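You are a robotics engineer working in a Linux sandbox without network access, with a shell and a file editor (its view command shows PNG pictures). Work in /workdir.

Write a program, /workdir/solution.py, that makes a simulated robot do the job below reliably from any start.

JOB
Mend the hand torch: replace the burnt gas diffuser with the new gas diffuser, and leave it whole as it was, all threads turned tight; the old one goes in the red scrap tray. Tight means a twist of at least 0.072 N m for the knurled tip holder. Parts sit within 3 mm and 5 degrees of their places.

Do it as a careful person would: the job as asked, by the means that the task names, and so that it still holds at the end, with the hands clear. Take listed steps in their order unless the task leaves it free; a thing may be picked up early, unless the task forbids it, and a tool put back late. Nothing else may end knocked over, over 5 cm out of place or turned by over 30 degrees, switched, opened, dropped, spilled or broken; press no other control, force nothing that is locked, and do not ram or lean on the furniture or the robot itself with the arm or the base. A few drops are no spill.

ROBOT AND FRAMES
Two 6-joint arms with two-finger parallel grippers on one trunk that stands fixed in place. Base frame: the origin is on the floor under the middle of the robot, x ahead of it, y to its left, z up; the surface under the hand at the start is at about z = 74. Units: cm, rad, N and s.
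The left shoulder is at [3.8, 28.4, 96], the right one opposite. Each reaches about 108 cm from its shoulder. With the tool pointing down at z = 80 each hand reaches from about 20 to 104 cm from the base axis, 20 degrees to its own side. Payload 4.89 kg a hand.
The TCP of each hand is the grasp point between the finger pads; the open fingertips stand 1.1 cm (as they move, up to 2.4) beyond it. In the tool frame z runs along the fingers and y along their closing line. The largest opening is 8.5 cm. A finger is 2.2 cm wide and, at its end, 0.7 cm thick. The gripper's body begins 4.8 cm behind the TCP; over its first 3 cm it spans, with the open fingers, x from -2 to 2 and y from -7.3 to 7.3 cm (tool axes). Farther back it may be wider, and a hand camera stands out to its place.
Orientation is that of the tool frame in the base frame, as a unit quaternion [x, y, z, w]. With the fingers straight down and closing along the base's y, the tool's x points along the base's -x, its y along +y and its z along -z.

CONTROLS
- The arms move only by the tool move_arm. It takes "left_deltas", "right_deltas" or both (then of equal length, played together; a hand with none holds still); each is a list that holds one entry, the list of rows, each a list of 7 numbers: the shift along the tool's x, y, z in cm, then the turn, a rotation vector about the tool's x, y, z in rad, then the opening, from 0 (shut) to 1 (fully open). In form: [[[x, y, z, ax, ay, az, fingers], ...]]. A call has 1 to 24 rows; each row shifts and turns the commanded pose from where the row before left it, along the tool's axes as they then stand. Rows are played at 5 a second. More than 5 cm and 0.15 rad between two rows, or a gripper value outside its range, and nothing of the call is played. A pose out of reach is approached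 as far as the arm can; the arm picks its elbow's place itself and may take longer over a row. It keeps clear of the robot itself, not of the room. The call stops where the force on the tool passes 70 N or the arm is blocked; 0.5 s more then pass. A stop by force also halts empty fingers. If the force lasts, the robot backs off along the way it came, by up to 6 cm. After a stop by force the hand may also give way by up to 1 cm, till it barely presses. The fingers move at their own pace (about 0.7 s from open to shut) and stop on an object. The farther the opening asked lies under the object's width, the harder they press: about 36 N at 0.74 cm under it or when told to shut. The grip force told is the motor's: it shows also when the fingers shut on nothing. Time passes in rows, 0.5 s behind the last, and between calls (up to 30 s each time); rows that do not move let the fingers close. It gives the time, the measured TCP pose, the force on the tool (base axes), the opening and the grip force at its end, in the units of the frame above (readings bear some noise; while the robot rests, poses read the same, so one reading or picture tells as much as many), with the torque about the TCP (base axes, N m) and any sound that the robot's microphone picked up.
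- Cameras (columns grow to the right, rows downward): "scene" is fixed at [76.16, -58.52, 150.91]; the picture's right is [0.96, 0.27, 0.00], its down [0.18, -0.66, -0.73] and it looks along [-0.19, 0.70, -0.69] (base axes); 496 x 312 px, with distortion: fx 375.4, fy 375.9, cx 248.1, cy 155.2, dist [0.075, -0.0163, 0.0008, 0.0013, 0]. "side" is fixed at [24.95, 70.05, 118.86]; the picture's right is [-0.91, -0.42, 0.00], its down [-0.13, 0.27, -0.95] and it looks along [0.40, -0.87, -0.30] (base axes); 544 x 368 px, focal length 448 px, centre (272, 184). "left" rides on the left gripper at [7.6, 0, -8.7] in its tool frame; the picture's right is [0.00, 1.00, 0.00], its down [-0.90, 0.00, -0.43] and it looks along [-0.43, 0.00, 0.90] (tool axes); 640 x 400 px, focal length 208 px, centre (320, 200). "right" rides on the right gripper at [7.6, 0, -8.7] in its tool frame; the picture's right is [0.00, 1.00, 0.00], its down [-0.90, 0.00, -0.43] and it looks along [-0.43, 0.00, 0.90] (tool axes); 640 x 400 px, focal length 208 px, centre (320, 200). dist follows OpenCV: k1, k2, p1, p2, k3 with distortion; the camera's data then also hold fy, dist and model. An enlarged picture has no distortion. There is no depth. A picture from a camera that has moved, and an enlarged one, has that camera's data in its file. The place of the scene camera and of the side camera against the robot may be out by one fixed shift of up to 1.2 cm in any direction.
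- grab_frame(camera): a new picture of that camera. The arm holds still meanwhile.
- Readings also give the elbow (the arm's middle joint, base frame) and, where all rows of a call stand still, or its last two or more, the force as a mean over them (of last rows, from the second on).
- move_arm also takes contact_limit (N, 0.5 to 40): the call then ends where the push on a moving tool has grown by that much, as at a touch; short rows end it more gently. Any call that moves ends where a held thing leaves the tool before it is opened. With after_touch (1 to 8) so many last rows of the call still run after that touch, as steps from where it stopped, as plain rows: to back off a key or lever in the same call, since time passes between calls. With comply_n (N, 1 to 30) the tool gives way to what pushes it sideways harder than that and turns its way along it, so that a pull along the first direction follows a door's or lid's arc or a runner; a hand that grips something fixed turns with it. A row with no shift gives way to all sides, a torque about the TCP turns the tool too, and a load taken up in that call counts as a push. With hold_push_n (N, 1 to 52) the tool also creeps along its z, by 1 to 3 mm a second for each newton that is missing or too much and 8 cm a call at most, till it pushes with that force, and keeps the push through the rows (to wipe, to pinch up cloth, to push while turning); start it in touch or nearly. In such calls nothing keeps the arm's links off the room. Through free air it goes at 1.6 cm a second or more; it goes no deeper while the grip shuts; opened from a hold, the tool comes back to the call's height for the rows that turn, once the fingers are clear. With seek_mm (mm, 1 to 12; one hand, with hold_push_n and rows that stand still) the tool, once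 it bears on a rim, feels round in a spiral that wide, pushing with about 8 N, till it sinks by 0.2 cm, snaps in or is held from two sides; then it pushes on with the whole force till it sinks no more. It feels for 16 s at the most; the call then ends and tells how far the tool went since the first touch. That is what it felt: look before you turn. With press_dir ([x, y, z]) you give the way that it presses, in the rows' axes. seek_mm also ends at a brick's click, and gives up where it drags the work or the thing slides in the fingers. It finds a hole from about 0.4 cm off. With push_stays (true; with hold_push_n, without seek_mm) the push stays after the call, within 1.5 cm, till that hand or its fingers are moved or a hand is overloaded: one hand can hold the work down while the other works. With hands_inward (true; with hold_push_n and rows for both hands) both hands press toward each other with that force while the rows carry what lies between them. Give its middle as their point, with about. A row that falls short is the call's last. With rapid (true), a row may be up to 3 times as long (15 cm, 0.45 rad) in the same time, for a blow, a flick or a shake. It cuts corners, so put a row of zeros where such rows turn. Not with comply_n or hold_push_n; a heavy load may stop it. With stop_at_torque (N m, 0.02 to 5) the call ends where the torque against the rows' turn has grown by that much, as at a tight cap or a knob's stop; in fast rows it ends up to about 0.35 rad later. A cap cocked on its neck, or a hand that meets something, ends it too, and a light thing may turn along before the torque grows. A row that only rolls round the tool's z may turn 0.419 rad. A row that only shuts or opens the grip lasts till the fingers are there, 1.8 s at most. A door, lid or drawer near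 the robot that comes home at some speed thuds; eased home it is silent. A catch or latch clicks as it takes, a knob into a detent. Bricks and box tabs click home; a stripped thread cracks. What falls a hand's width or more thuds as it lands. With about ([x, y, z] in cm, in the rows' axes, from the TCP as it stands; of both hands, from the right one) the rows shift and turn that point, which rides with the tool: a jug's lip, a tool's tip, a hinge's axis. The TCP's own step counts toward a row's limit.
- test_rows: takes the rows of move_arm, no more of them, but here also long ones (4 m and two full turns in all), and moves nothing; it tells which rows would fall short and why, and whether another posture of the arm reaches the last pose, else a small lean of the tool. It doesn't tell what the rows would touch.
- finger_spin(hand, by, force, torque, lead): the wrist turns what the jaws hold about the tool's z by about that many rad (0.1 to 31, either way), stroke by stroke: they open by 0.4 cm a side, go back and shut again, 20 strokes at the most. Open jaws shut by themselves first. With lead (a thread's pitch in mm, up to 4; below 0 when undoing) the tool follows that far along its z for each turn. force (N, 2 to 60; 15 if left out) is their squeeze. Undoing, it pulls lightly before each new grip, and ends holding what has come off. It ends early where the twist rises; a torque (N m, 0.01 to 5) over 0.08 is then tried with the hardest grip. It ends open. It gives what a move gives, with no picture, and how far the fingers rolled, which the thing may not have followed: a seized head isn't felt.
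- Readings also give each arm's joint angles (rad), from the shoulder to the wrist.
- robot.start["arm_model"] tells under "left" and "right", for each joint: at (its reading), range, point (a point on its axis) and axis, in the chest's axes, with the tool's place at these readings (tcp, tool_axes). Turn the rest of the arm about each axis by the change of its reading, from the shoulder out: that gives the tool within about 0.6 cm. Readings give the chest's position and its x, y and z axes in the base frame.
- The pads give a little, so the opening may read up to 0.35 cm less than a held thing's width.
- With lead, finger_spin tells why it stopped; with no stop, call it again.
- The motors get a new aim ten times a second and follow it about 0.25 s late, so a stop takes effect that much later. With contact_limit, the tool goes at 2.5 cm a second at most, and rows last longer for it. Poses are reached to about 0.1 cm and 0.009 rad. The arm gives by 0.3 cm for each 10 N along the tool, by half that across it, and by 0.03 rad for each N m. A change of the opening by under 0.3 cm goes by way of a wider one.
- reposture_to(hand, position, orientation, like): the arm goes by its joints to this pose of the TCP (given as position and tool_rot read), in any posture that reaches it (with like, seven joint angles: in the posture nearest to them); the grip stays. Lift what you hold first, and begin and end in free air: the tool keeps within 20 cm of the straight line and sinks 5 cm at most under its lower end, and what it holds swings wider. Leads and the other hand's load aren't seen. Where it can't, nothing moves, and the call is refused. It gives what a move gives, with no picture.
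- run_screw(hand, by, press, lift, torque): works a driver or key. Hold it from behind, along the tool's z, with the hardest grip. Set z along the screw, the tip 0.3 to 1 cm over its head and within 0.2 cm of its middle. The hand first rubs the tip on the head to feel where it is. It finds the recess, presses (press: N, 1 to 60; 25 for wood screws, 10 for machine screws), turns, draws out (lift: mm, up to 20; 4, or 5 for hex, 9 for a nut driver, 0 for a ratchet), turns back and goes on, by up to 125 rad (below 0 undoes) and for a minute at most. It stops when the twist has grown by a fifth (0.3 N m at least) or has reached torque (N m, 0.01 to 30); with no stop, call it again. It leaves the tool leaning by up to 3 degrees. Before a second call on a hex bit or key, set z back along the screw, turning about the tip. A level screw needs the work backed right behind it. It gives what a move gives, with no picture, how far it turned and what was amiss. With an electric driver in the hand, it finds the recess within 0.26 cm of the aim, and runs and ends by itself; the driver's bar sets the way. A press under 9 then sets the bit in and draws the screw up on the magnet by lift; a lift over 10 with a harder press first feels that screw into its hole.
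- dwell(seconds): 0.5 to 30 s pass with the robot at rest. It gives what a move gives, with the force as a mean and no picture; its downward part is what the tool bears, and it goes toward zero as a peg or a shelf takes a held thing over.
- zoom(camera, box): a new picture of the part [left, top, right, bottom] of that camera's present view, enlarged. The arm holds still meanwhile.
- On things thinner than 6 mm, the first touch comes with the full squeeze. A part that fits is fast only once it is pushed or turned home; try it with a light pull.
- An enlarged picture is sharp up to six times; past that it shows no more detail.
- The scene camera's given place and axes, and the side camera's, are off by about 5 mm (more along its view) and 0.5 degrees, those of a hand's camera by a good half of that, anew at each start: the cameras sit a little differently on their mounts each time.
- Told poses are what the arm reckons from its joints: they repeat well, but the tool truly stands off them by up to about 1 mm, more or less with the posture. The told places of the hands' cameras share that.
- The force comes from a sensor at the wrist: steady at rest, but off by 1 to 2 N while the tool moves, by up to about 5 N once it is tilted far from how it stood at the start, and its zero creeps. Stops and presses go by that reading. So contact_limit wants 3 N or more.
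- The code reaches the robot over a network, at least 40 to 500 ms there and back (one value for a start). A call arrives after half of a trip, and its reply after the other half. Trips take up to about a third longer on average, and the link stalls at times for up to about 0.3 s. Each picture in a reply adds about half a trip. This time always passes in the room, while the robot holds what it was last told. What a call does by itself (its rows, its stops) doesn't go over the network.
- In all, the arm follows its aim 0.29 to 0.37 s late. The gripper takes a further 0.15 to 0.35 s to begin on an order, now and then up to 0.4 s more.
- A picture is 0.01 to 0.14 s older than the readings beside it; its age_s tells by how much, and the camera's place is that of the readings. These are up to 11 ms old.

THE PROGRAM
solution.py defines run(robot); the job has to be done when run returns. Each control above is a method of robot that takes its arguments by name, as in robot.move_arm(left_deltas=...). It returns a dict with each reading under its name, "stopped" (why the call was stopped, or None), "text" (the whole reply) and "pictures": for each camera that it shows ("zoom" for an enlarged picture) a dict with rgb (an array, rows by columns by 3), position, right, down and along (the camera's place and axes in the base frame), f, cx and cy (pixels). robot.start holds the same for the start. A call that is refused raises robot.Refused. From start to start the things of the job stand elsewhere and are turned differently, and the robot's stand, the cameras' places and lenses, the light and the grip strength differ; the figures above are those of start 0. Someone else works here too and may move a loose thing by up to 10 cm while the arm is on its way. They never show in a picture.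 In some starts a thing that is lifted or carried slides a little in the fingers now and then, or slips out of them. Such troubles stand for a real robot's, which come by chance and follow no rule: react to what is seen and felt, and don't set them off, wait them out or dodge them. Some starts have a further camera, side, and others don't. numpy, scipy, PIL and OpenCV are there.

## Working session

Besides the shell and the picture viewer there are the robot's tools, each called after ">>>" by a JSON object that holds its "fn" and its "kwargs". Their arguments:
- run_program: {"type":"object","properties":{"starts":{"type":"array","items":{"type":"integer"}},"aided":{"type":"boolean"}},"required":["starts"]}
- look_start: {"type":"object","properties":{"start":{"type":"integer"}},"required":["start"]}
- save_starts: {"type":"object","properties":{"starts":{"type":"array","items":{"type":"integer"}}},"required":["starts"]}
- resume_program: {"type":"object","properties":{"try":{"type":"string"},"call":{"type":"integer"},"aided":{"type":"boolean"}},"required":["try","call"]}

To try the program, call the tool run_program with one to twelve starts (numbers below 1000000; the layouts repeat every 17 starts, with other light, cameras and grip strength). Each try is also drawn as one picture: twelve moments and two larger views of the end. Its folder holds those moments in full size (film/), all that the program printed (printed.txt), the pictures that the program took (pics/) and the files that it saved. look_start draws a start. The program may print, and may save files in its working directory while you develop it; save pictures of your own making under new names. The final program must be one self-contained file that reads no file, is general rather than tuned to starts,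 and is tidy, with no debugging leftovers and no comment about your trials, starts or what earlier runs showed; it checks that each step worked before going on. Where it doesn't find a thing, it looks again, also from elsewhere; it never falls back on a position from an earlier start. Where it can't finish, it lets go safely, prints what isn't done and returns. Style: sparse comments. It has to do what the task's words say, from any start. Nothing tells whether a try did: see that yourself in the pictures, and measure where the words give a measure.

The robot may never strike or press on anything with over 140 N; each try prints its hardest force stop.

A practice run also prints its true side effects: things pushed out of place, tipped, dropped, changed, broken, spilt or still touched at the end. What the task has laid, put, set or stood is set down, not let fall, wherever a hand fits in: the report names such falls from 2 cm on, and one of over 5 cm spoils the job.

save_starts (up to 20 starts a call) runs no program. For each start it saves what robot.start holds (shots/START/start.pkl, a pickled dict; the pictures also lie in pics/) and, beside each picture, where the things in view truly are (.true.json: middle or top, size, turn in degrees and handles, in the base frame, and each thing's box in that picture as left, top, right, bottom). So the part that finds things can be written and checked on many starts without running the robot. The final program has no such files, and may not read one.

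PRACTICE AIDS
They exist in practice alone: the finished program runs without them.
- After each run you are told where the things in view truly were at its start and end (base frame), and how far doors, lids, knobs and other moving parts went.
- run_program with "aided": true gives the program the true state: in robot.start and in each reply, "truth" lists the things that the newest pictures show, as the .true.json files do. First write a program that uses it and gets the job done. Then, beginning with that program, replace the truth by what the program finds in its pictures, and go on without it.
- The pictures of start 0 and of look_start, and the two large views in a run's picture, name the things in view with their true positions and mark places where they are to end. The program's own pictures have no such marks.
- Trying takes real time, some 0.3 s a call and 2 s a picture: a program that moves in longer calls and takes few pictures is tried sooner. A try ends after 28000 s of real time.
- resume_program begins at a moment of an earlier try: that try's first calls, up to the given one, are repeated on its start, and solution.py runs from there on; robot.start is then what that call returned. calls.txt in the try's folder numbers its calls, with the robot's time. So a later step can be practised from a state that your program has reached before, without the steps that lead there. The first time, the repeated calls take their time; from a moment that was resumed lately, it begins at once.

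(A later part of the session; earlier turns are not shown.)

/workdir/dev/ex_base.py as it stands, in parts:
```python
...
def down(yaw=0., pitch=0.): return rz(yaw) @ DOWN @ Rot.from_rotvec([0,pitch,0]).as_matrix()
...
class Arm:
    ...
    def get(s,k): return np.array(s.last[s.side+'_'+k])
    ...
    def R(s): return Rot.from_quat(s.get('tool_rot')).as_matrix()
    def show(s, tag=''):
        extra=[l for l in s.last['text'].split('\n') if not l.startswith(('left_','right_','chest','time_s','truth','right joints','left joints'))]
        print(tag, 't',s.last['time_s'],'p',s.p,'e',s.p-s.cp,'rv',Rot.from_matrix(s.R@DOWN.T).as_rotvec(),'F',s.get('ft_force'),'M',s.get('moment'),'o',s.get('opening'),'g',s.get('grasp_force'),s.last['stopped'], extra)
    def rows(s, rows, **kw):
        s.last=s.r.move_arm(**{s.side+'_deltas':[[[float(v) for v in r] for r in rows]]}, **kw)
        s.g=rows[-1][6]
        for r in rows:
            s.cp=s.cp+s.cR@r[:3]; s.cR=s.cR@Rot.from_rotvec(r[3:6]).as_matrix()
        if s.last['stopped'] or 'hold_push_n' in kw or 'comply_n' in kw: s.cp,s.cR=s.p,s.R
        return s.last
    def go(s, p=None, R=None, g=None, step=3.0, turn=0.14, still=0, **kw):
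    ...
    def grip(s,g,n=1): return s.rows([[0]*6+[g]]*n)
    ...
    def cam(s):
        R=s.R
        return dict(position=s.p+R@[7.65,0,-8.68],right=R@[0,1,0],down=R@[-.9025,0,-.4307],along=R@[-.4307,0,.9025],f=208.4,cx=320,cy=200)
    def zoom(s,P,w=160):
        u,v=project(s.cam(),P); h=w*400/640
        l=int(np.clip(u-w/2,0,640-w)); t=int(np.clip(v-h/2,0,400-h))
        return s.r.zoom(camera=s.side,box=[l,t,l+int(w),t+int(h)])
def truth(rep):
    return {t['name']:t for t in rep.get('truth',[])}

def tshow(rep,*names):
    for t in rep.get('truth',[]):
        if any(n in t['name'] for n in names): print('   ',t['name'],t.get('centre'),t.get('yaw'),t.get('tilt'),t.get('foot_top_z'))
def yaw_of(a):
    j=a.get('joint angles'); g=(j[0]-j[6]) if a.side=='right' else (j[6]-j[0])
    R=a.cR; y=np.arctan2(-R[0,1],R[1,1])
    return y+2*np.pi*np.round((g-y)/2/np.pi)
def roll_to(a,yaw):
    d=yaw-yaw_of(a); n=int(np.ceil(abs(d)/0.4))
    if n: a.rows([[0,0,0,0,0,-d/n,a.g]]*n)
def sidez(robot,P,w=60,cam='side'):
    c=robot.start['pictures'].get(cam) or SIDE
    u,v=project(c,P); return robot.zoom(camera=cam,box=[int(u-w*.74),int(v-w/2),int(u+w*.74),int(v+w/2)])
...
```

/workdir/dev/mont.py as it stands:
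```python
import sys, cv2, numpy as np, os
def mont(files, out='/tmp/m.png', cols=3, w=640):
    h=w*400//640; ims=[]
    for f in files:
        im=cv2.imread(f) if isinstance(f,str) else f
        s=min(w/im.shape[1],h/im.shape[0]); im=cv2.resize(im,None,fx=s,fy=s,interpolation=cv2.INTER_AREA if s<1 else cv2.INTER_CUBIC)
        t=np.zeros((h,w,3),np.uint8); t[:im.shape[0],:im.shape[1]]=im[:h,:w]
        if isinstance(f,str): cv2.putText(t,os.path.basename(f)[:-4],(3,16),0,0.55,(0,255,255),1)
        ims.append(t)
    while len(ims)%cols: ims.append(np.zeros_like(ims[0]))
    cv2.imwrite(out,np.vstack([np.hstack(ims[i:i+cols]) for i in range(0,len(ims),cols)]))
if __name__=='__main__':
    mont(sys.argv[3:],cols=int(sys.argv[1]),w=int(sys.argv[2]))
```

View /tmp/m.png

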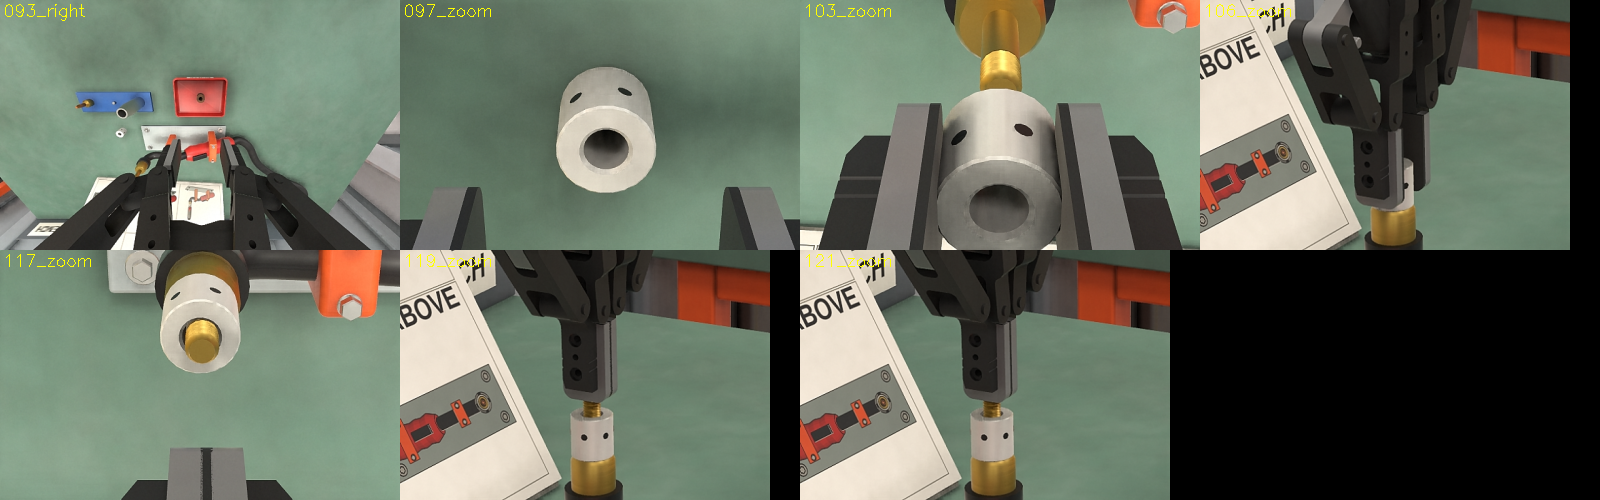

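```bash
cd /workdir; sed -n 86,94p runs/007_start0/calls.txt; cd dev; cat > e6.py <<'EOF'
def run(robot):
    a=Arm(robot,'right')
    x,y=65.5,0
    a.show('start'); tshow(a.zoom(a.p-[0,0,1],130),'holder')
    a.go([54.9,-15,84],down()); a.show('lift'); tshow(a.zoom(a.p-[0,0,1],130),'holder')
    a.go([62,-8,95]); a.show('m'); tshow(a.zoom(a.p-[0,0,1],130),'holder')
    a.go([x,y,95]); a.show('m'); a.go([x,y,94],still=1); a.show('above stud'); tshow(a.zoom([x,y,91],107),'holder')
    if a.get('opening')<1:
        a.go([60,-3,97],g=1); tshow(robot.grab_frame(camera='right'),'holder'); return
    a.go([x,y,91],step=0.3,contact_limit=5); a.show('down'); tshow(sidez(robot,[x,y,90]),'holder')
    for k in range(4):
        a.last=robot.finger_spin(hand='right',by=31,force=20,lead=1.25,torque=0.1); a.show('spin')
        tshow(sidez(robot,[x,y,90]),'holder')
        if a.last['stopped']: break
EOF
sed -i "s/s.last\['stopped'\], extra)/(s.last['stopped'] or '')[:90], [e[:150] for e in extra if not e.startswith('stopped')])/" ex_base.py
cat ex_base.py e6.py > ../solution.py
```

```text
86 239.4 s move_arm
87 240.8 s move_arm
88 242.9 s move_arm
89 244.9 s move_arm
90 246.7 s move_arm
91 248.2 s move_arm
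92 250.4 s move_arm
93 252.6 s move_arm
94 253.4 s move_arm
```

>>> {"fn": "resume_program", "kwargs": {"try": "007_start0", "call": 91, "aided": true}}

```text
start 0: the program ran to its end; ended at 367 s after 14 calls; force stops 0; side effects: none; picture: runs/008_start0/film.png
truly, at the start (base frame, cm): new gas diffuser middle [63.3, -9.5, 75.0], turned -172.0 degrees; gas shroud middle [65.5, 0.0, 89.2], turned -90.0 degrees; red scrap tray top [53.7, 12.0, 74.4], turned -90.0 degrees; scrap tray middle [53.7, 12.0, 75.2], turned -90.0 degrees
truly, at the end (base frame, cm): new gas diffuser middle [65.5, -0.1, 87.8], turned -172.0 degrees; knurled tip holder middle [65.5, 0.0, 90.9], turned -100.0 degrees; gas shroud middle [54.9, -3.0, 78.8], turned -90.0 degrees; burnt gas diffuser middle [53.7, 12.1, 75.4], turned -90.0 degrees; red scrap tray top [53.7, 12.0, 74.4], turned -90.0 degrees; scrap tray middle [53.7, 12.0, 75.2], turned -90.0 degrees; leaflet middle [91.7, -2.2, 87.3], turned -94.0 degrees
start t 248.2 p [ 54.89 -15.    77.52] e [0. 0. 0.] rv [-0.002  0.004 -0.002] F [ 0.2 -0.2  0.5] M [ 0.   -0.02 -0.02] o 1.64 g 35.9  []
    knurled tip holder [54.9, -15.0, 76.9] -90.0 0 [74.8, 79.0]
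lift t 249.8 p [ 54.82 -15.02  83.96] e [-0.08 -0.02 -0.04] rv [ 0.     0.    -0.002] F [-0.4 -0.1 -0.6] M [ 0.01 -0.06 -0.02] o 1.64 g 36.6  []
    knurled tip holder [54.9, -15.0, 83.4] -90.0 0 [81.3, 85.5]
m t 251.9 p [61.95 -7.98 94.95] e [-0.05  0.02 -0.05] rv [-0.002  0.002 -0.002] F [-0.2 -0.6 -0.3] M [ 0.08 -0.03 -0.01] o 1.64 g 35.9  []
    knurled tip holder [62.0, -8.0, 94.4] -90.0 0 [92.3, 96.5]
m t 253.5 p [65.43  0.02 95.  ] e [-0.07  0.02 -0.  ] rv [-0.004 -0.006 -0.002] F [-0.4 -0.4 -0.3] M [ 0.06 -0.07 -0.01] o 1.64 g 35.7  []
above stud t 254.7 p [65.47  0.01 93.97] e [-0.03  0.01 -0.03] rv [-0.002 -0.006 -0.004] F [ 0.1 -0.2  0.1] M [0.03 0.02 0.  ] o 1.64 g 36.2  []
    knurled tip holder [65.5, 0.1, 93.3] -90.0 1 [91.2, 95.5]
down t 257.3 p [65.45 -0.05 92.03] e [0. 0. 0.] rv [-0.002 -0.006 -0.004] F [-0.2  0.   0.9] M [-0.01 -0.06  0.01] o 1.64 g 36.2 stopped in row 8 (right hand): the force on the tool changed by as much as was asked; the  []
    knurled tip holder [65.5, 0.0, 91.4] -90.0 0 [89.3, 93.5]
spin t 320.3 p [65.45 -0.05 91.68] e [ 0.    0.   -0.35] rv [-0.018 -0.01  -2.271] F [-0.6 -0.3  0.5] M [ 0.05 -0.08 -0.01] o 2.52 g 0.0  ['fingers rolled: 17.977', 'strokes: 7']
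    knurled tip holder [65.5, 0.0, 91.0] -40.0 0 [88.9, 93.1]
spin t 366.6 p [65.5  -0.05 91.48] e [ 0.05  0.   -0.55] rv [-0.004 -0.002  0.722] F [-0.4 -0.2  0.6] M [ 0.05 -0.07 -0.01] o 2.48 g 0.2 the twist at the wrist rose to the torque asked for ['fingers rolled: 7.243', 'strokes: 5']
    knurled tip holder [65.5, 0.0, 90.9] -100.0 0 [88.8, 93.0]
```

```bash
cd /workdir; python3 dev/mont.py 4 400 $(ls runs/008_start0/pics/*.png | grep -v 000_); tail -8 runs/008_start0/calls.txt
```

```text
98 254.7 s move_arm
99 254.8 s zoom
100 257.3 s move_arm
101 257.4 s zoom
102 320.3 s finger_spin
103 320.5 s zoom
104 366.6 s finger_spin
105 366.7 s zoom
```

View /tmp/m.png

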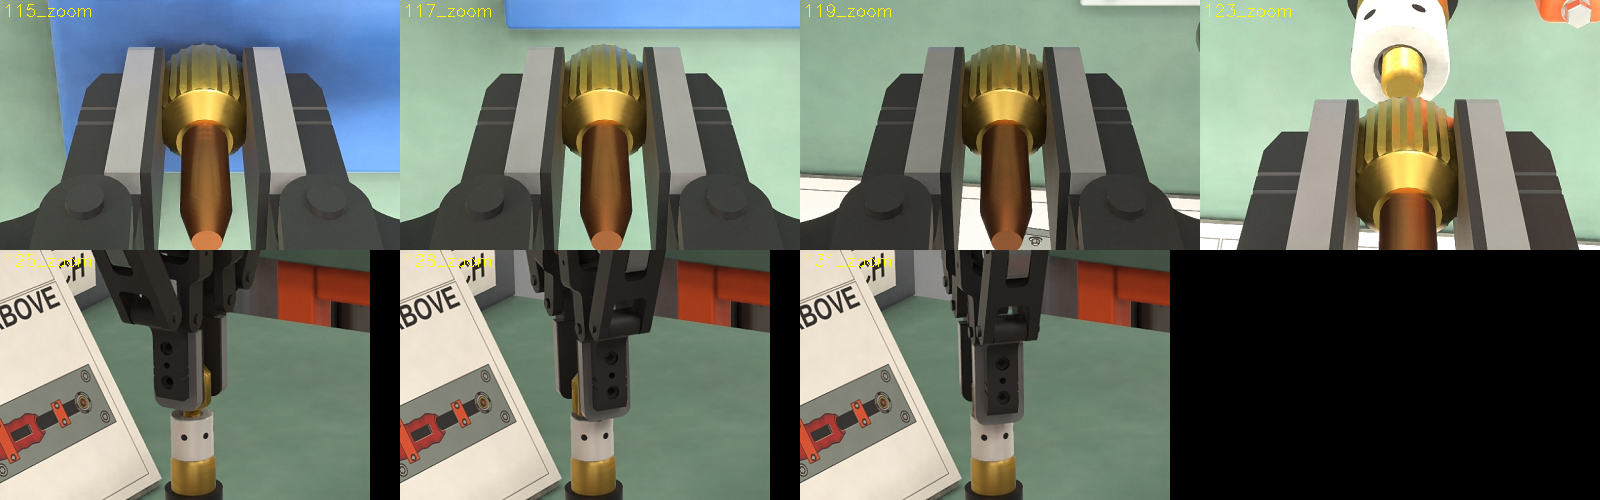

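```bash
cd /workdir/dev; cat > e7.py <<'EOF'
def run(robot):
    a=Arm(robot,'right')
    x,y=65.5,0
    a.show('start')
    a.go([x,y,98],g=0.6); roll_to(a,0); a.go([54.9,-3,98],down()); a.go([54.9,-3,86]); a.zoom([54.9,-3,80]); a.go([54.9,-3,80.5],step=1.5); a.grip(0); a.show('grip')
    a.go([54.9,-3,101]); a.go([x,y,101],still=1); a.show('above'); tshow(a.zoom([x,y,96]),'shroud')
    a.go([x,y,89],step=0.5,contact_limit=5); a.show('down'); tshow(sidez(robot,[x,y,88]),'shroud')
    for i in range(6):
        a.rows([[0,0,0.15,0,0,0,0]]+[[0]*7]*2); a.show('press'); tshow(sidez(robot,[x,y,88]),'shroud')
    a.grip(0.6); a.go([x,y,98]); tshow(sidez(robot,[x,y,88]),'shroud')
    a.go([x,y,90.5]); a.grip(0); a.go([x,y,101],step=0.5); a.go([54.9,-3,101]); a.go([54.9,-3,83]); a.go([54.9,-3,80.1],step=0.4); a.grip(0.5); a.go([54.9,-3,98]); a.go([x,y,98]); a.go([x,y,91.5]); a.grip(0); a.show('grip')
    for i in range(24):
        a.rows([[0,0,0,0,0,0.04 if i<12 else 0.15,0]]+[[0]*7]*2); t=truth(robot.grab_frame(camera='scene')).get('knurled tip holder',{})
        print(i,round(yaw_of(a),3),a.get('moment'),t.get('yaw'),[l for l in a.last['text'].split('\n') if 'heard' in l or 'mean' in l and 'right' in l])
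EOF
cat ex_base.py e7.py > ../solution.py
```

```text
(no output)
```

>>> {"fn": "resume_program", "kwargs": {"try": "008_start0", "call": 105, "aided": true}}

```text
start 0: the program ran to its end; ended at 460 s after 86 calls; force stops 0; side effects: wt tip is still touched; picture: runs/009_start0/film.png
truly, at the start (base frame, cm): new gas diffuser middle [63.3, -9.5, 75.0], turned -172.0 degrees; gas shroud middle [65.5, 0.0, 89.2], turned -90.0 degrees; red scrap tray top [53.7, 12.0, 74.4], turned -90.0 degrees; scrap tray middle [53.7, 12.0, 75.2], turned -90.0 degrees
truly, at the end (base frame, cm): new gas diffuser middle [65.5, -0.1, 87.8], turned -174.0 degrees; knurled tip holder middle [65.5, 0.0, 90.9], turned -110.0 degrees; gas shroud middle [54.9, -2.9, 78.8], turned -81.0 degrees; burnt gas diffuser middle [53.7, 12.1, 75.4], turned -90.0 degrees; red scrap tray top [53.7, 12.0, 74.4], turned -90.0 degrees; scrap tray middle [53.7, 12.0, 75.2], turned -90.0 degrees; leaflet middle [91.7, -2.2, 87.3], turned -94.0 degrees
85.0 0 [85.2, 93.2]
press t 393.5 p [65.51 -0.08 90.93] e [-0.001  0.003  0.75 ] rv [-0.004 -0.004 -0.004] F [-3.3 -2.  14.8] M [-0.02  0.07 -0.02] o 2.72 g 35.7  []
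    gas shroud [65.5, 0.0, 89.2] -85.0 0 [85.2, 93.2]
press t 395.2 p [65.51 -0.08 90.93] e [-0.002  0.004  0.9  ] rv [-0.002 -0.004 -0.004] F [-3.7 -2.1 17. ] M [-0.03  0.06 -0.02] o 2.72 g 35.6  []
    gas shroud [65.5, 0.0, 89.2] -85.0 0 [85.2, 93.2]
    gas shroud [65.5, 0.0, 89.2] -85.0 0 [85.2, 93.2]
grip t 421.3 p [65.49 -0.06 91.57] e [-0.01 -0.06  0.07] rv [-0.006 -0.004 -0.004] F [-1.  -4.2  1.2] M [ 0.03 -0.07  0.03] o 1.59 g 36.0  []
0 -0.042 [ 0.01 -0.06  0.14] -102.0 ['right_mean force: [0.27, -5.13, 0.83]']
1 -0.082 [-0.23 -0.09  0.16] -104.0 ['right_mean force: [0.35, -5.04, 0.87]']
2 -0.122 [-0.17 -0.13  0.16] -105.0 ['right_mean force: [0.41, -4.82, 0.8]']
3 -0.162 [ 0.02 -0.02  0.11] -106.0 ['right_mean force: [0.46, -5.39, 0.74]']
4 -0.202 [-0.04 -0.05  0.12] -106.0 ['right_mean force: [0.06, -5.32, 0.61]']
5 -0.242 [ 0.01 -0.17  0.13] -107.0 ['right_mean force: [0.04, -5.25, 0.75]']
6 -0.282 [-0.05 -0.07  0.11] -107.0 ['right_mean force: [-0.06, -5.29, 0.78]']
7 -0.322 [-0.08 -0.02  0.08] -107.0 ['right_mean force: [0.17, -5.32, 0.65]']
8 -0.362 [-0.04 -0.03  0.08] -107.0 ['right_mean force: [-1.26, -5.79, 0.98]']
9 -0.402 [-0.12 -0.05  0.1 ] -107.0 ['right_mean force: [-2.21, -6.43, 1.33]']
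10 -0.442 [ 0.05 -0.07  0.06] -107.0 ['right_mean force: [-0.26, -5.43, 0.67]']
11 -0.482 [-0.01  0.02  0.05] -107.0 ['right_mean force: [-2.5, -6.58, 1.4]']
12 -0.632 [-0.03 -0.04  0.12] -107.0 ['right_mean force: [-3.23, -5.79, 1.08]']
13 -0.782 [-0.02 -0.06  0.18] -108.0 ['right_mean force: [-2.6, -4.33, 1.14]']
14 -0.932 [-0.11  0.02  0.1 ] -108.0 ['right_mean force: [-3.06, -3.92, 1.01]']
15 -1.082 [-0.03  0.06  0.05] -108.0 ['right_mean force: [-3.03, -3.1, 0.9]']
16 -1.232 [0.12 0.04 0.05] -108.0 ['right_mean force: [-2.95, -2.06, 0.87]']
17 -1.382 [ 0.01 -0.04  0.2 ] -109.0 ['right_mean force: [-3.48, -1.79, 0.76]']
18 -1.532 [0.01 0.01 0.15] -109.0 ['right_mean force: [-2.16, -0.95, 0.56]']
19 -1.682 [ 0.06 -0.06  0.07] -109.0 ['right_mean force: [0.53, -0.05, 0.52]']
20 -1.832 [ 0.02 -0.06  0.03] -109.0 ['right_mean force: [0.51, -0.11, 0.71]']
21 -1.982 [-0.07 -0.15  0.14] -110.0 ['right_mean force: [0.53, -0.12, 0.34]']
22 -2.132 [ 0.06 -0.03  0.18] -110.0 ['right_mean force: [1.37, 0.11, 0.6]']
23 -2.282 [ 0.   -0.14  0.12] -110.0 ['right_mean force: [1.22, -2.26, 0.55]']
```

```bash
cd /workdir; cut -c1-200 runs/009_start0/printed.txt | head -20; python3 dev/mont.py 4 400 $(ls runs/009_start0/pics/*zoom.png | sed -n '1p;2p;3p;10p')
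```

```text
start t 366.7 p [65.46 -0.05 91.49] e [0. 0. 0.] rv [-0.004 -0.002  0.724] F [-0.3 -0.2  0.6] M [ 0.04 -0.06 -0.01] o 2.48 g 0.0  ['6.11 times; it has an f, cx and cy of its own']
grip t 375.9 p [54.91 -2.97 80.46] e [ 0.01  0.03 -0.04] rv [-0.006 -0.002  0.   ] F [-0.7 -0.2  0.5] M [ 0.03 -0.04  0.  ] o 2.76 g 35.3  []
above t 379.8 p [ 65.53   0.02 101.01] e [0.03 0.02 0.01] rv [-0.006 -0.002  0.   ] F [-1.  -0.2 -0.5] M [ 0.03 -0.16 -0.02] o 2.76 g 36.4  []
    gas shroud [65.5, 0.0, 99.3] -85.0 0 [95.3, 103.3]
down t 385.5 p [65.51 -0.08 90.93] e [0. 0. 0.] rv [-0.004 -0.002 -0.002] F [-2.1 -1.3 -1. ] M [ 0.03 -0.04 -0.01] o 2.76 g 35.5 stopped in row 23 (right hand): the force on the tool changed by as muc
    gas shroud [65.5, 0.0, 89.2] -85.0 0 [85.2, 93.2]
press t 387.1 p [65.51 -0.08 90.93] e [-0.     0.001  0.15 ] rv [-0.004 -0.002 -0.002] F [-0.9 -0.7  2.8] M [ 0.07 -0.03 -0.02] o 2.76 g 35.8  []
    gas shroud [65.5, 0.0, 89.2] -85.0 0 [85.2, 93.2]
press t 388.7 p [65.51 -0.08 90.93] e [-0.001  0.001  0.3  ] rv [-0.004 -0.002 -0.002] F [-1.  -0.7  5.2] M [ 0.04  0.01 -0.04] o 2.76 g 36.1  []
    gas shroud [65.5, 0.0, 89.2] -85.0 0 [85.2, 93.2]
press t 390.3 p [65.51 -0.08 90.93] e [-0.001  0.002  0.45 ] rv [-0.004 -0.002 -0.002] F [-1.7 -1.3  9.2] M [ 0.02  0.07 -0.05] o 2.72 g 36.2  []
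    gas shroud [65.5, 0.0, 89.2] -85.0 0 [85.2, 93.2]
press t 391.9 p [65.51 -0.08 90.93] e [-0.001  0.002  0.6  ] rv [-0.004 -0.002 -0.002] F [-2.2 -1.4 11.1] M [ 0.    0.05 -0.06] o 2.72 g 35.9  []
    gas shroud [65.5, 0.0, 89.2] -85.0 0 [85.2, 93.2]
press t 393.5 p [65.51 -0.08 90.93] e [-0.001  0.003  0.75 ] rv [-0.004 -0.004 -0.004] F [-3.3 -2.  14.8] M [-0.02  0.07 -0.02] o 2.72 g 35.7  []
    gas shroud [65.5, 0.0, 89.2] -85.0 0 [85.2, 93.2]
press t 395.2 p [65.51 -0.08 90.93] e [-0.002  0.004  0.9  ] rv [-0.002 -0.004 -0.004] F [-3.7 -2.1 17. ] M [-0.03  0.06 -0.02] o 2.72 g 35.6  []
    gas shroud [65.5, 0.0, 89.2] -85.0 0 [85.2, 93.2]
    gas shroud [65.5, 0.0, 89.2] -85.0 0 [85.2, 93.2]
grip t 421.3 p [65.49 -0.06 91.57] e [-0.01 -0.06  0.07] rv [-0.006 -0.004 -0.004] F [-1.  -4.2  1.2] M [ 0.03 -0.07  0.03] o 1.59 g 36.0  []
```

View /tmp/m.png

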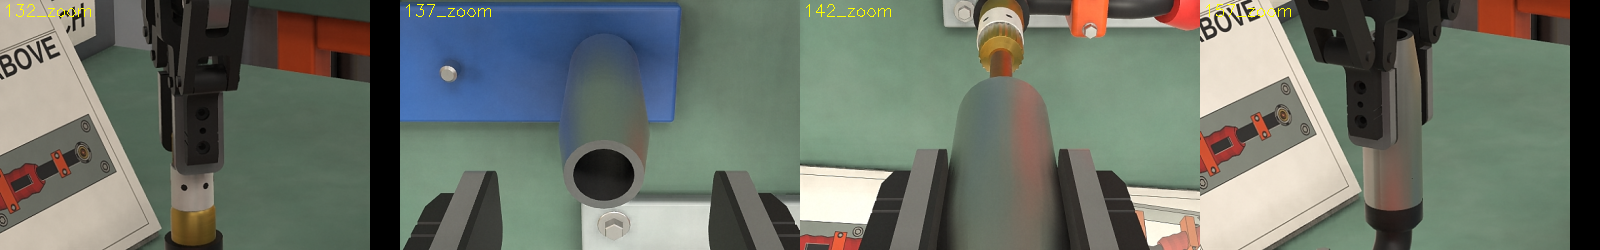

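```bash
cd /workdir; grep -n "heard" runs/009_start0/printed.txt | cut -c1-400
```

```text
5:down t 385.5 p [65.51 -0.08 90.93] e [0. 0. 0.] rv [-0.004 -0.002 -0.002] F [-2.1 -1.3 -1. ] M [ 0.03 -0.04 -0.01] o 2.76 g 35.5 stopped in row 23 (right hand): the force on the tool changed by as much as was asked; the ['heard: snap']
```

```bash
cd /workdir/dev
cat > c1.py <<'EOF'
def run(robot):
    import zlib
    D=[]; TR={}
    rng=np.random.default_rng(int(abs(robot.start['right_position'][0])*100+abs(robot.start['left_position'][1])*1e4))
    def keep(tag,r,**kw):
        pic=list(r['pictures'].values())[0]
        TR.update(truth(r))
        D.append(dict(tag=tag,pic={k:v for k,v in pic.items() if k!='rgb'},jpg=cv2.imencode('.png',pic['rgb'])[1],p=a.p,R=a.R,o=float(a.get('opening')),truth=dict(TR),seen=list(truth(r)),**kw))
    def allt():
        for c in ('scene','left'): TR.update(truth(robot.grab_frame(camera=c)))
    def mv(p,yaw=0.,pitch=0.,**kw):
        if abs(yaw-yaw_of(a))>1: roll_to(a,yaw)
        a.go(p,down(yaw,pitch),**kw)
        if a.last['stopped'] or np.linalg.norm(a.p-p)>0.4: a.show('!! %s'%np.array(p)); a.cp,a.cR=a.p,a.R
    def full(tag): keep(tag,robot.grab_frame(camera='right'))
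    def zm(tag,P,span,**kw):
        d=np.linalg.norm(a.cam()['position']-P); keep(tag,a.zoom(P,max(107,min(400,int(span*1.6*208/d)))),**kw)
    a=Arm(robot,'right'); b=Arm(robot,'left')
    TR.update(truth(robot.start))
    S=np.array(TR['gas shroud']['centre']); x,y=S[:2]; top=np.array([x,y,93.2])
    b.go([48,45,118])
    try:
        mv([x-6,y-10,110]); full('survey0')
        mv([x-2,y+4,106]); full('survey0')
        for yaw,pitch,off in [(0,0,(0,0,12)),(0,0,(0,0,5)),(0,0,(4,6,6)),(0,0,(4,-6,6)),(0,.45,None),(0,-.45,None),(-1.57,0,(0,0,5)),(0,0,(0,0,5)),(1.57,0,(0,0,5)),(3.1,0,(0,0,5)),(1.57,0,(0,0,10))]:
            p=top+off if off else top-5.5*down(yaw,pitch)[:,2]
            mv(p,yaw,pitch,still=1); zm('cal',top-[0,0,1.5],7)
        def spot():
            return np.array([x-rng.uniform(0,16),y-rng.uniform(-3,22),0])
        def drop(name):
            p=spot(); 
            if np.hypot(p[0]-x,p[1]-y)<7: p[1]-=8
            mv([x,y,101]); mv(p+[0,0,101],rng.uniform(-1,1),rng.uniform(-.6,.6)); zm('hand',a.p+a.R[:,2]*1.5,8 if 'shroud' in name else 5,part=name)
            a.go(p+[0,0,rng.uniform(86,94)]); a.grip(0.7); a.go(p+[0,0,101]); mv(p+[0,0,101])
        mv([x,y,98]); mv([x,y,90.5],g=0.6); a.grip(0); mv([x,y,101],step=1); zm('hand',a.p+a.R[:,2]*.5,9,part='gas shroud'); full('handfull')
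        drop('gas shroud')
        mv([x,y,101]); mv([x,y,97],still=1); zm('torch',top-[0,0,3.5],7,state=3)
        mv([x,y,91.4],g=0.4); a.grip(0)
        for k in range(3):
            a.last=robot.finger_spin(hand='right',by=-31,force=20,lead=-1.25); a.show('spin')
            if a.last['stopped']: break
        a.cp,a.cR=a.p,a.R; a.g=0
        a.go([x,y,96],step=1); mv([x,y,96]); zm('hand',a.p+a.R[:,2]*.5,5,part='knurled tip holder')
        drop('knurled tip holder')
        mv([x,y,101]); mv([x,y,94],still=1); zm('torch',top-[0,0,5],6,state=2)
        mv([x,y,89.5],g=0.45); a.grip(0); mv([x,y,95],step=1); zm('hand',a.p+a.R[:,2]*1.5,5,part='burnt gas diffuser')
        drop('burnt gas diffuser')
        mv([x,y,101],g=1); mv([x,y,94],still=1); zm('torch',top-[0,0,5],6,state=1)
        mv([x-1.5,y,93],0,0.8,still=1); zm('torch',top-[0,0,6],7,state=1); mv([x,y,101])
        names=['gas shroud','knurled tip holder','burnt gas diffuser','new gas diffuser']
        for p in ([x-6,y-10,110],[x-2,y+4,106],[x+2,y-22,106]):
            mv(p,still=1); full('survey')
            for n in names:
                if n in TR and TR[n]['centre'][2]>70: zm('rest',np.array(TR[n]['centre']),13 if 'shroud' in n else 8,part=n)
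        for n in names: print(n,TR.get(n))
    finally:
        pickle.dump(D,open('data.pkl','wb'))
EOF
cat ex_base.py c1.py > ../solution.py
```

```text
(no output)
```

>>> {"fn": "run_program", "kwargs": {"starts": [1,3], "aided": true}}

```text
start 1: the program ran to its end; ended at 270 s after 102 calls; force stops 0; side effects: wt burnt was dropped, not set down; picture: runs/010_start1/film.png
truly, at the start (base frame, cm): new gas diffuser middle [65.5, -1.0, 75.0], turned 8.0 degrees; gas shroud middle [60.5, -5.0, 89.2], turned -90.0 degrees; red scrap tray top [48.7, 7.0, 74.4], turned -90.0 degrees; leaflet middle [79.8, 0.4, 87.3], turned -92.0 degrees
truly, at the end (base frame, cm): new gas diffuser middle [65.5, -1.0, 75.0], turned 8.0 degrees; knurled tip holder middle [53.5, -12.6, 74.7], turned 173.0 degrees; gas shroud middle [54.1, -21.8, 75.3], turned -180.0 degrees; burnt gas diffuser middle [52.1, -5.7, 75.7], turned -178.0 degrees; red scrap tray top [48.7, 7.0, 74.4], turned -90.0 degrees; leaflet middle [79.8, 0.4, 87.3], turned -92.0 degrees
spin t 142.3 p [60.46 -5.01 91.73] e [-0.04 -0.01  0.33] rv [ 0.006 -0.009  2.959] F [0.4 0.1 0.7] M [0.01 0.04 0.  ] o 2.52 g 0.2  ['fingers rolled: -15.533', 'strokes: 6']
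spin t 203.0 p [60.49 -5.01 92.47] e [-0.01 -0.01  1.07] rv [0.012 0.006 2.961] F [ 0.4 -0.1 -0.1] M [ 0.04  0.03 -0.02] o 1.64 g 37.4 it has come off its thread and is still held ['fingers rolled: -12.566', 'strokes: 5']
gas shroud {'name': 'gas shroud', 'centre': [54.1, -21.8, 75.3], 'size': [2.8, 2.8, 8.0], 'yaw': -180.0, 'tilt': 90, 'foot_top_z': [73.6, 77.1]}
knurled tip holder {'name': 'knurled tip holder', 'centre': [53.5, -12.6, 74.7], 'size': [1.6, 1.6, 4.2], 'yaw': 173.0, 'tilt': 101, 'foot_top_z': [73.3, 76.1]}
burnt gas diffuser {'name': 'burnt gas diffuser', 'centre': [52.1, -5.7, 75.7], 'size': [2.0, 2.0, 2.0], 'yaw': -178.0, 'tilt': 90, 'foot_top_z': [74.4, 77.0]}
new gas diffuser {'name': 'new gas diffuser', 'centre': [65.5, -1.0, 75.0], 'size': [2.0, 2.0, 2.0], 'yaw': 8.0, 'tilt': 0, 'foot_top_z': [74.0, 76.0]}

start 3: the program ran to its end; ended at 247 s after 102 calls; force stops 0; side effects: wt burnt was dropped, not set down; picture: runs/010_start3/film.png
truly, at the start (base frame, cm): new gas diffuser middle [71.7, -10.8, 74.9], turned -179.0 degrees; gas shroud middle [70.5, -5.0, 89.2], turned -90.0 degrees; red scrap tray top [58.7, 7.0, 74.4], turned -90.0 degrees; scrap tray middle [58.7, 7.0, 75.2], turned -90.0 degrees
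truly, at the end (base frame, cm): new gas diffuser middle [71.7, -10.8, 74.9], turned -179.0 degrees; knurled tip holder middle [55.7, -18.0, 74.9], turned -108.0 degrees; gas shroud middle [64.6, -17.3, 75.8], turned -98.0 degrees; burnt gas diffuser middle [44.6, 3.1, 74.9], turned -72.0 degrees; red scrap tray top [58.7, 7.0, 74.4], turned -90.0 degrees; leaflet middle [91.2, -18.3, 87.3], turned -91.0 degrees
spin t 131.7 p [70.45 -5.02 91.64] e [-0.05 -0.02  0.24] rv [0.012 0.006 2.967] F [ 0.1 -0.1  0.1] M [-0.01  0.02  0.01] o 2.51 g 0.0  ['fingers rolled: -15.533', 'strokes: 6']
spin t 190.2 p [70.5  -5.03 92.34] e [ 0.   -0.03  0.94] rv [0.006 0.009 2.965] F [-0.3  0.2 -0.3] M [-0.05 -0.06  0.  ] o 1.64 g 35.6 it has come off its thread and is still held ['fingers rolled: -12.566', 'strokes: 5']
!! [ 70.5  -5.  101. ] t 234.3 p [ 69.96  -5.12 101.18] e [-0.54 -0.12  0.18] rv [ 0.002 -0.07   0.002] F [-0.4 -0.1 -0.4] M [ 0.   -0.05 -0.01] o 8.53 g 0.0  []
gas shroud {'name': 'gas shroud', 'centre': [64.6, -17.3, 75.8], 'size': [2.8, 2.8, 8.0], 'yaw': -98.0, 'tilt': 83, 'foot_top_z': [73.5, 78.1]}
knurled tip holder {'name': 'knurled tip holder', 'centre': [55.7, -18.0, 74.9], 'size': [1.6, 1.6, 4.2], 'yaw': -108.0, 'tilt': 86, 'foot_top_z': [74.0, 75.9]}
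burnt gas diffuser {'name': 'burnt gas diffuser', 'centre': [44.6, 3.1, 74.9], 'size': [2.0, 2.0, 2.0], 'yaw': -72.0, 'tilt': 90, 'foot_top_z': [73.6, 76.2]}
new gas diffuser {'name': 'new gas diffuser', 'centre': [71.7, -10.8, 74.9], 'size': [2.0, 2.0, 2.0], 'yaw': -179.0, 'tilt': 90, 'foot_top_z': [73.6, 76.2]}
```

```bash
cd /workdir; ls runs/010* runs/011* | head -30
```

```text
runs/010_start1:
calls.txt
data.pkl
film
film.png
pics
printed.txt
solution.py

runs/010_start3:
calls.txt
data.pkl
film
film.png
pics
printed.txt
solution.pyls: cannot access 'runs/011*': No such file or directory
```

```bash
cd /workdir/dev; cat > ds.py <<'EOF'
import pickle, cv2, numpy as np, glob
np.set_printoptions(precision=3, suppress=True, linewidth=200)
from mont import mont
def load(run):
    D=pickle.load(open(f'/workdir/runs/{run}/data.pkl','rb'))
    for d in D:
        d['pic']['rgb']=cv2.imdecode(d.pop('jpg'),1)
    return D
def bgr(d): return np.ascontiguousarray(d['pic']['rgb'][:,:,::-1])
def lab(im,t):
    im=im.copy(); cv2.putText(im,t,(3,24),0,0.9,(0,255,255),2); return im
EOF
python3 -c "
from ds import *
D=load('010_start3')
mont([lab(bgr(d),str(i)+d['tag']) for i,d in enumerate(D)],cols=7,w=280)"
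```

```text
(no output)
```

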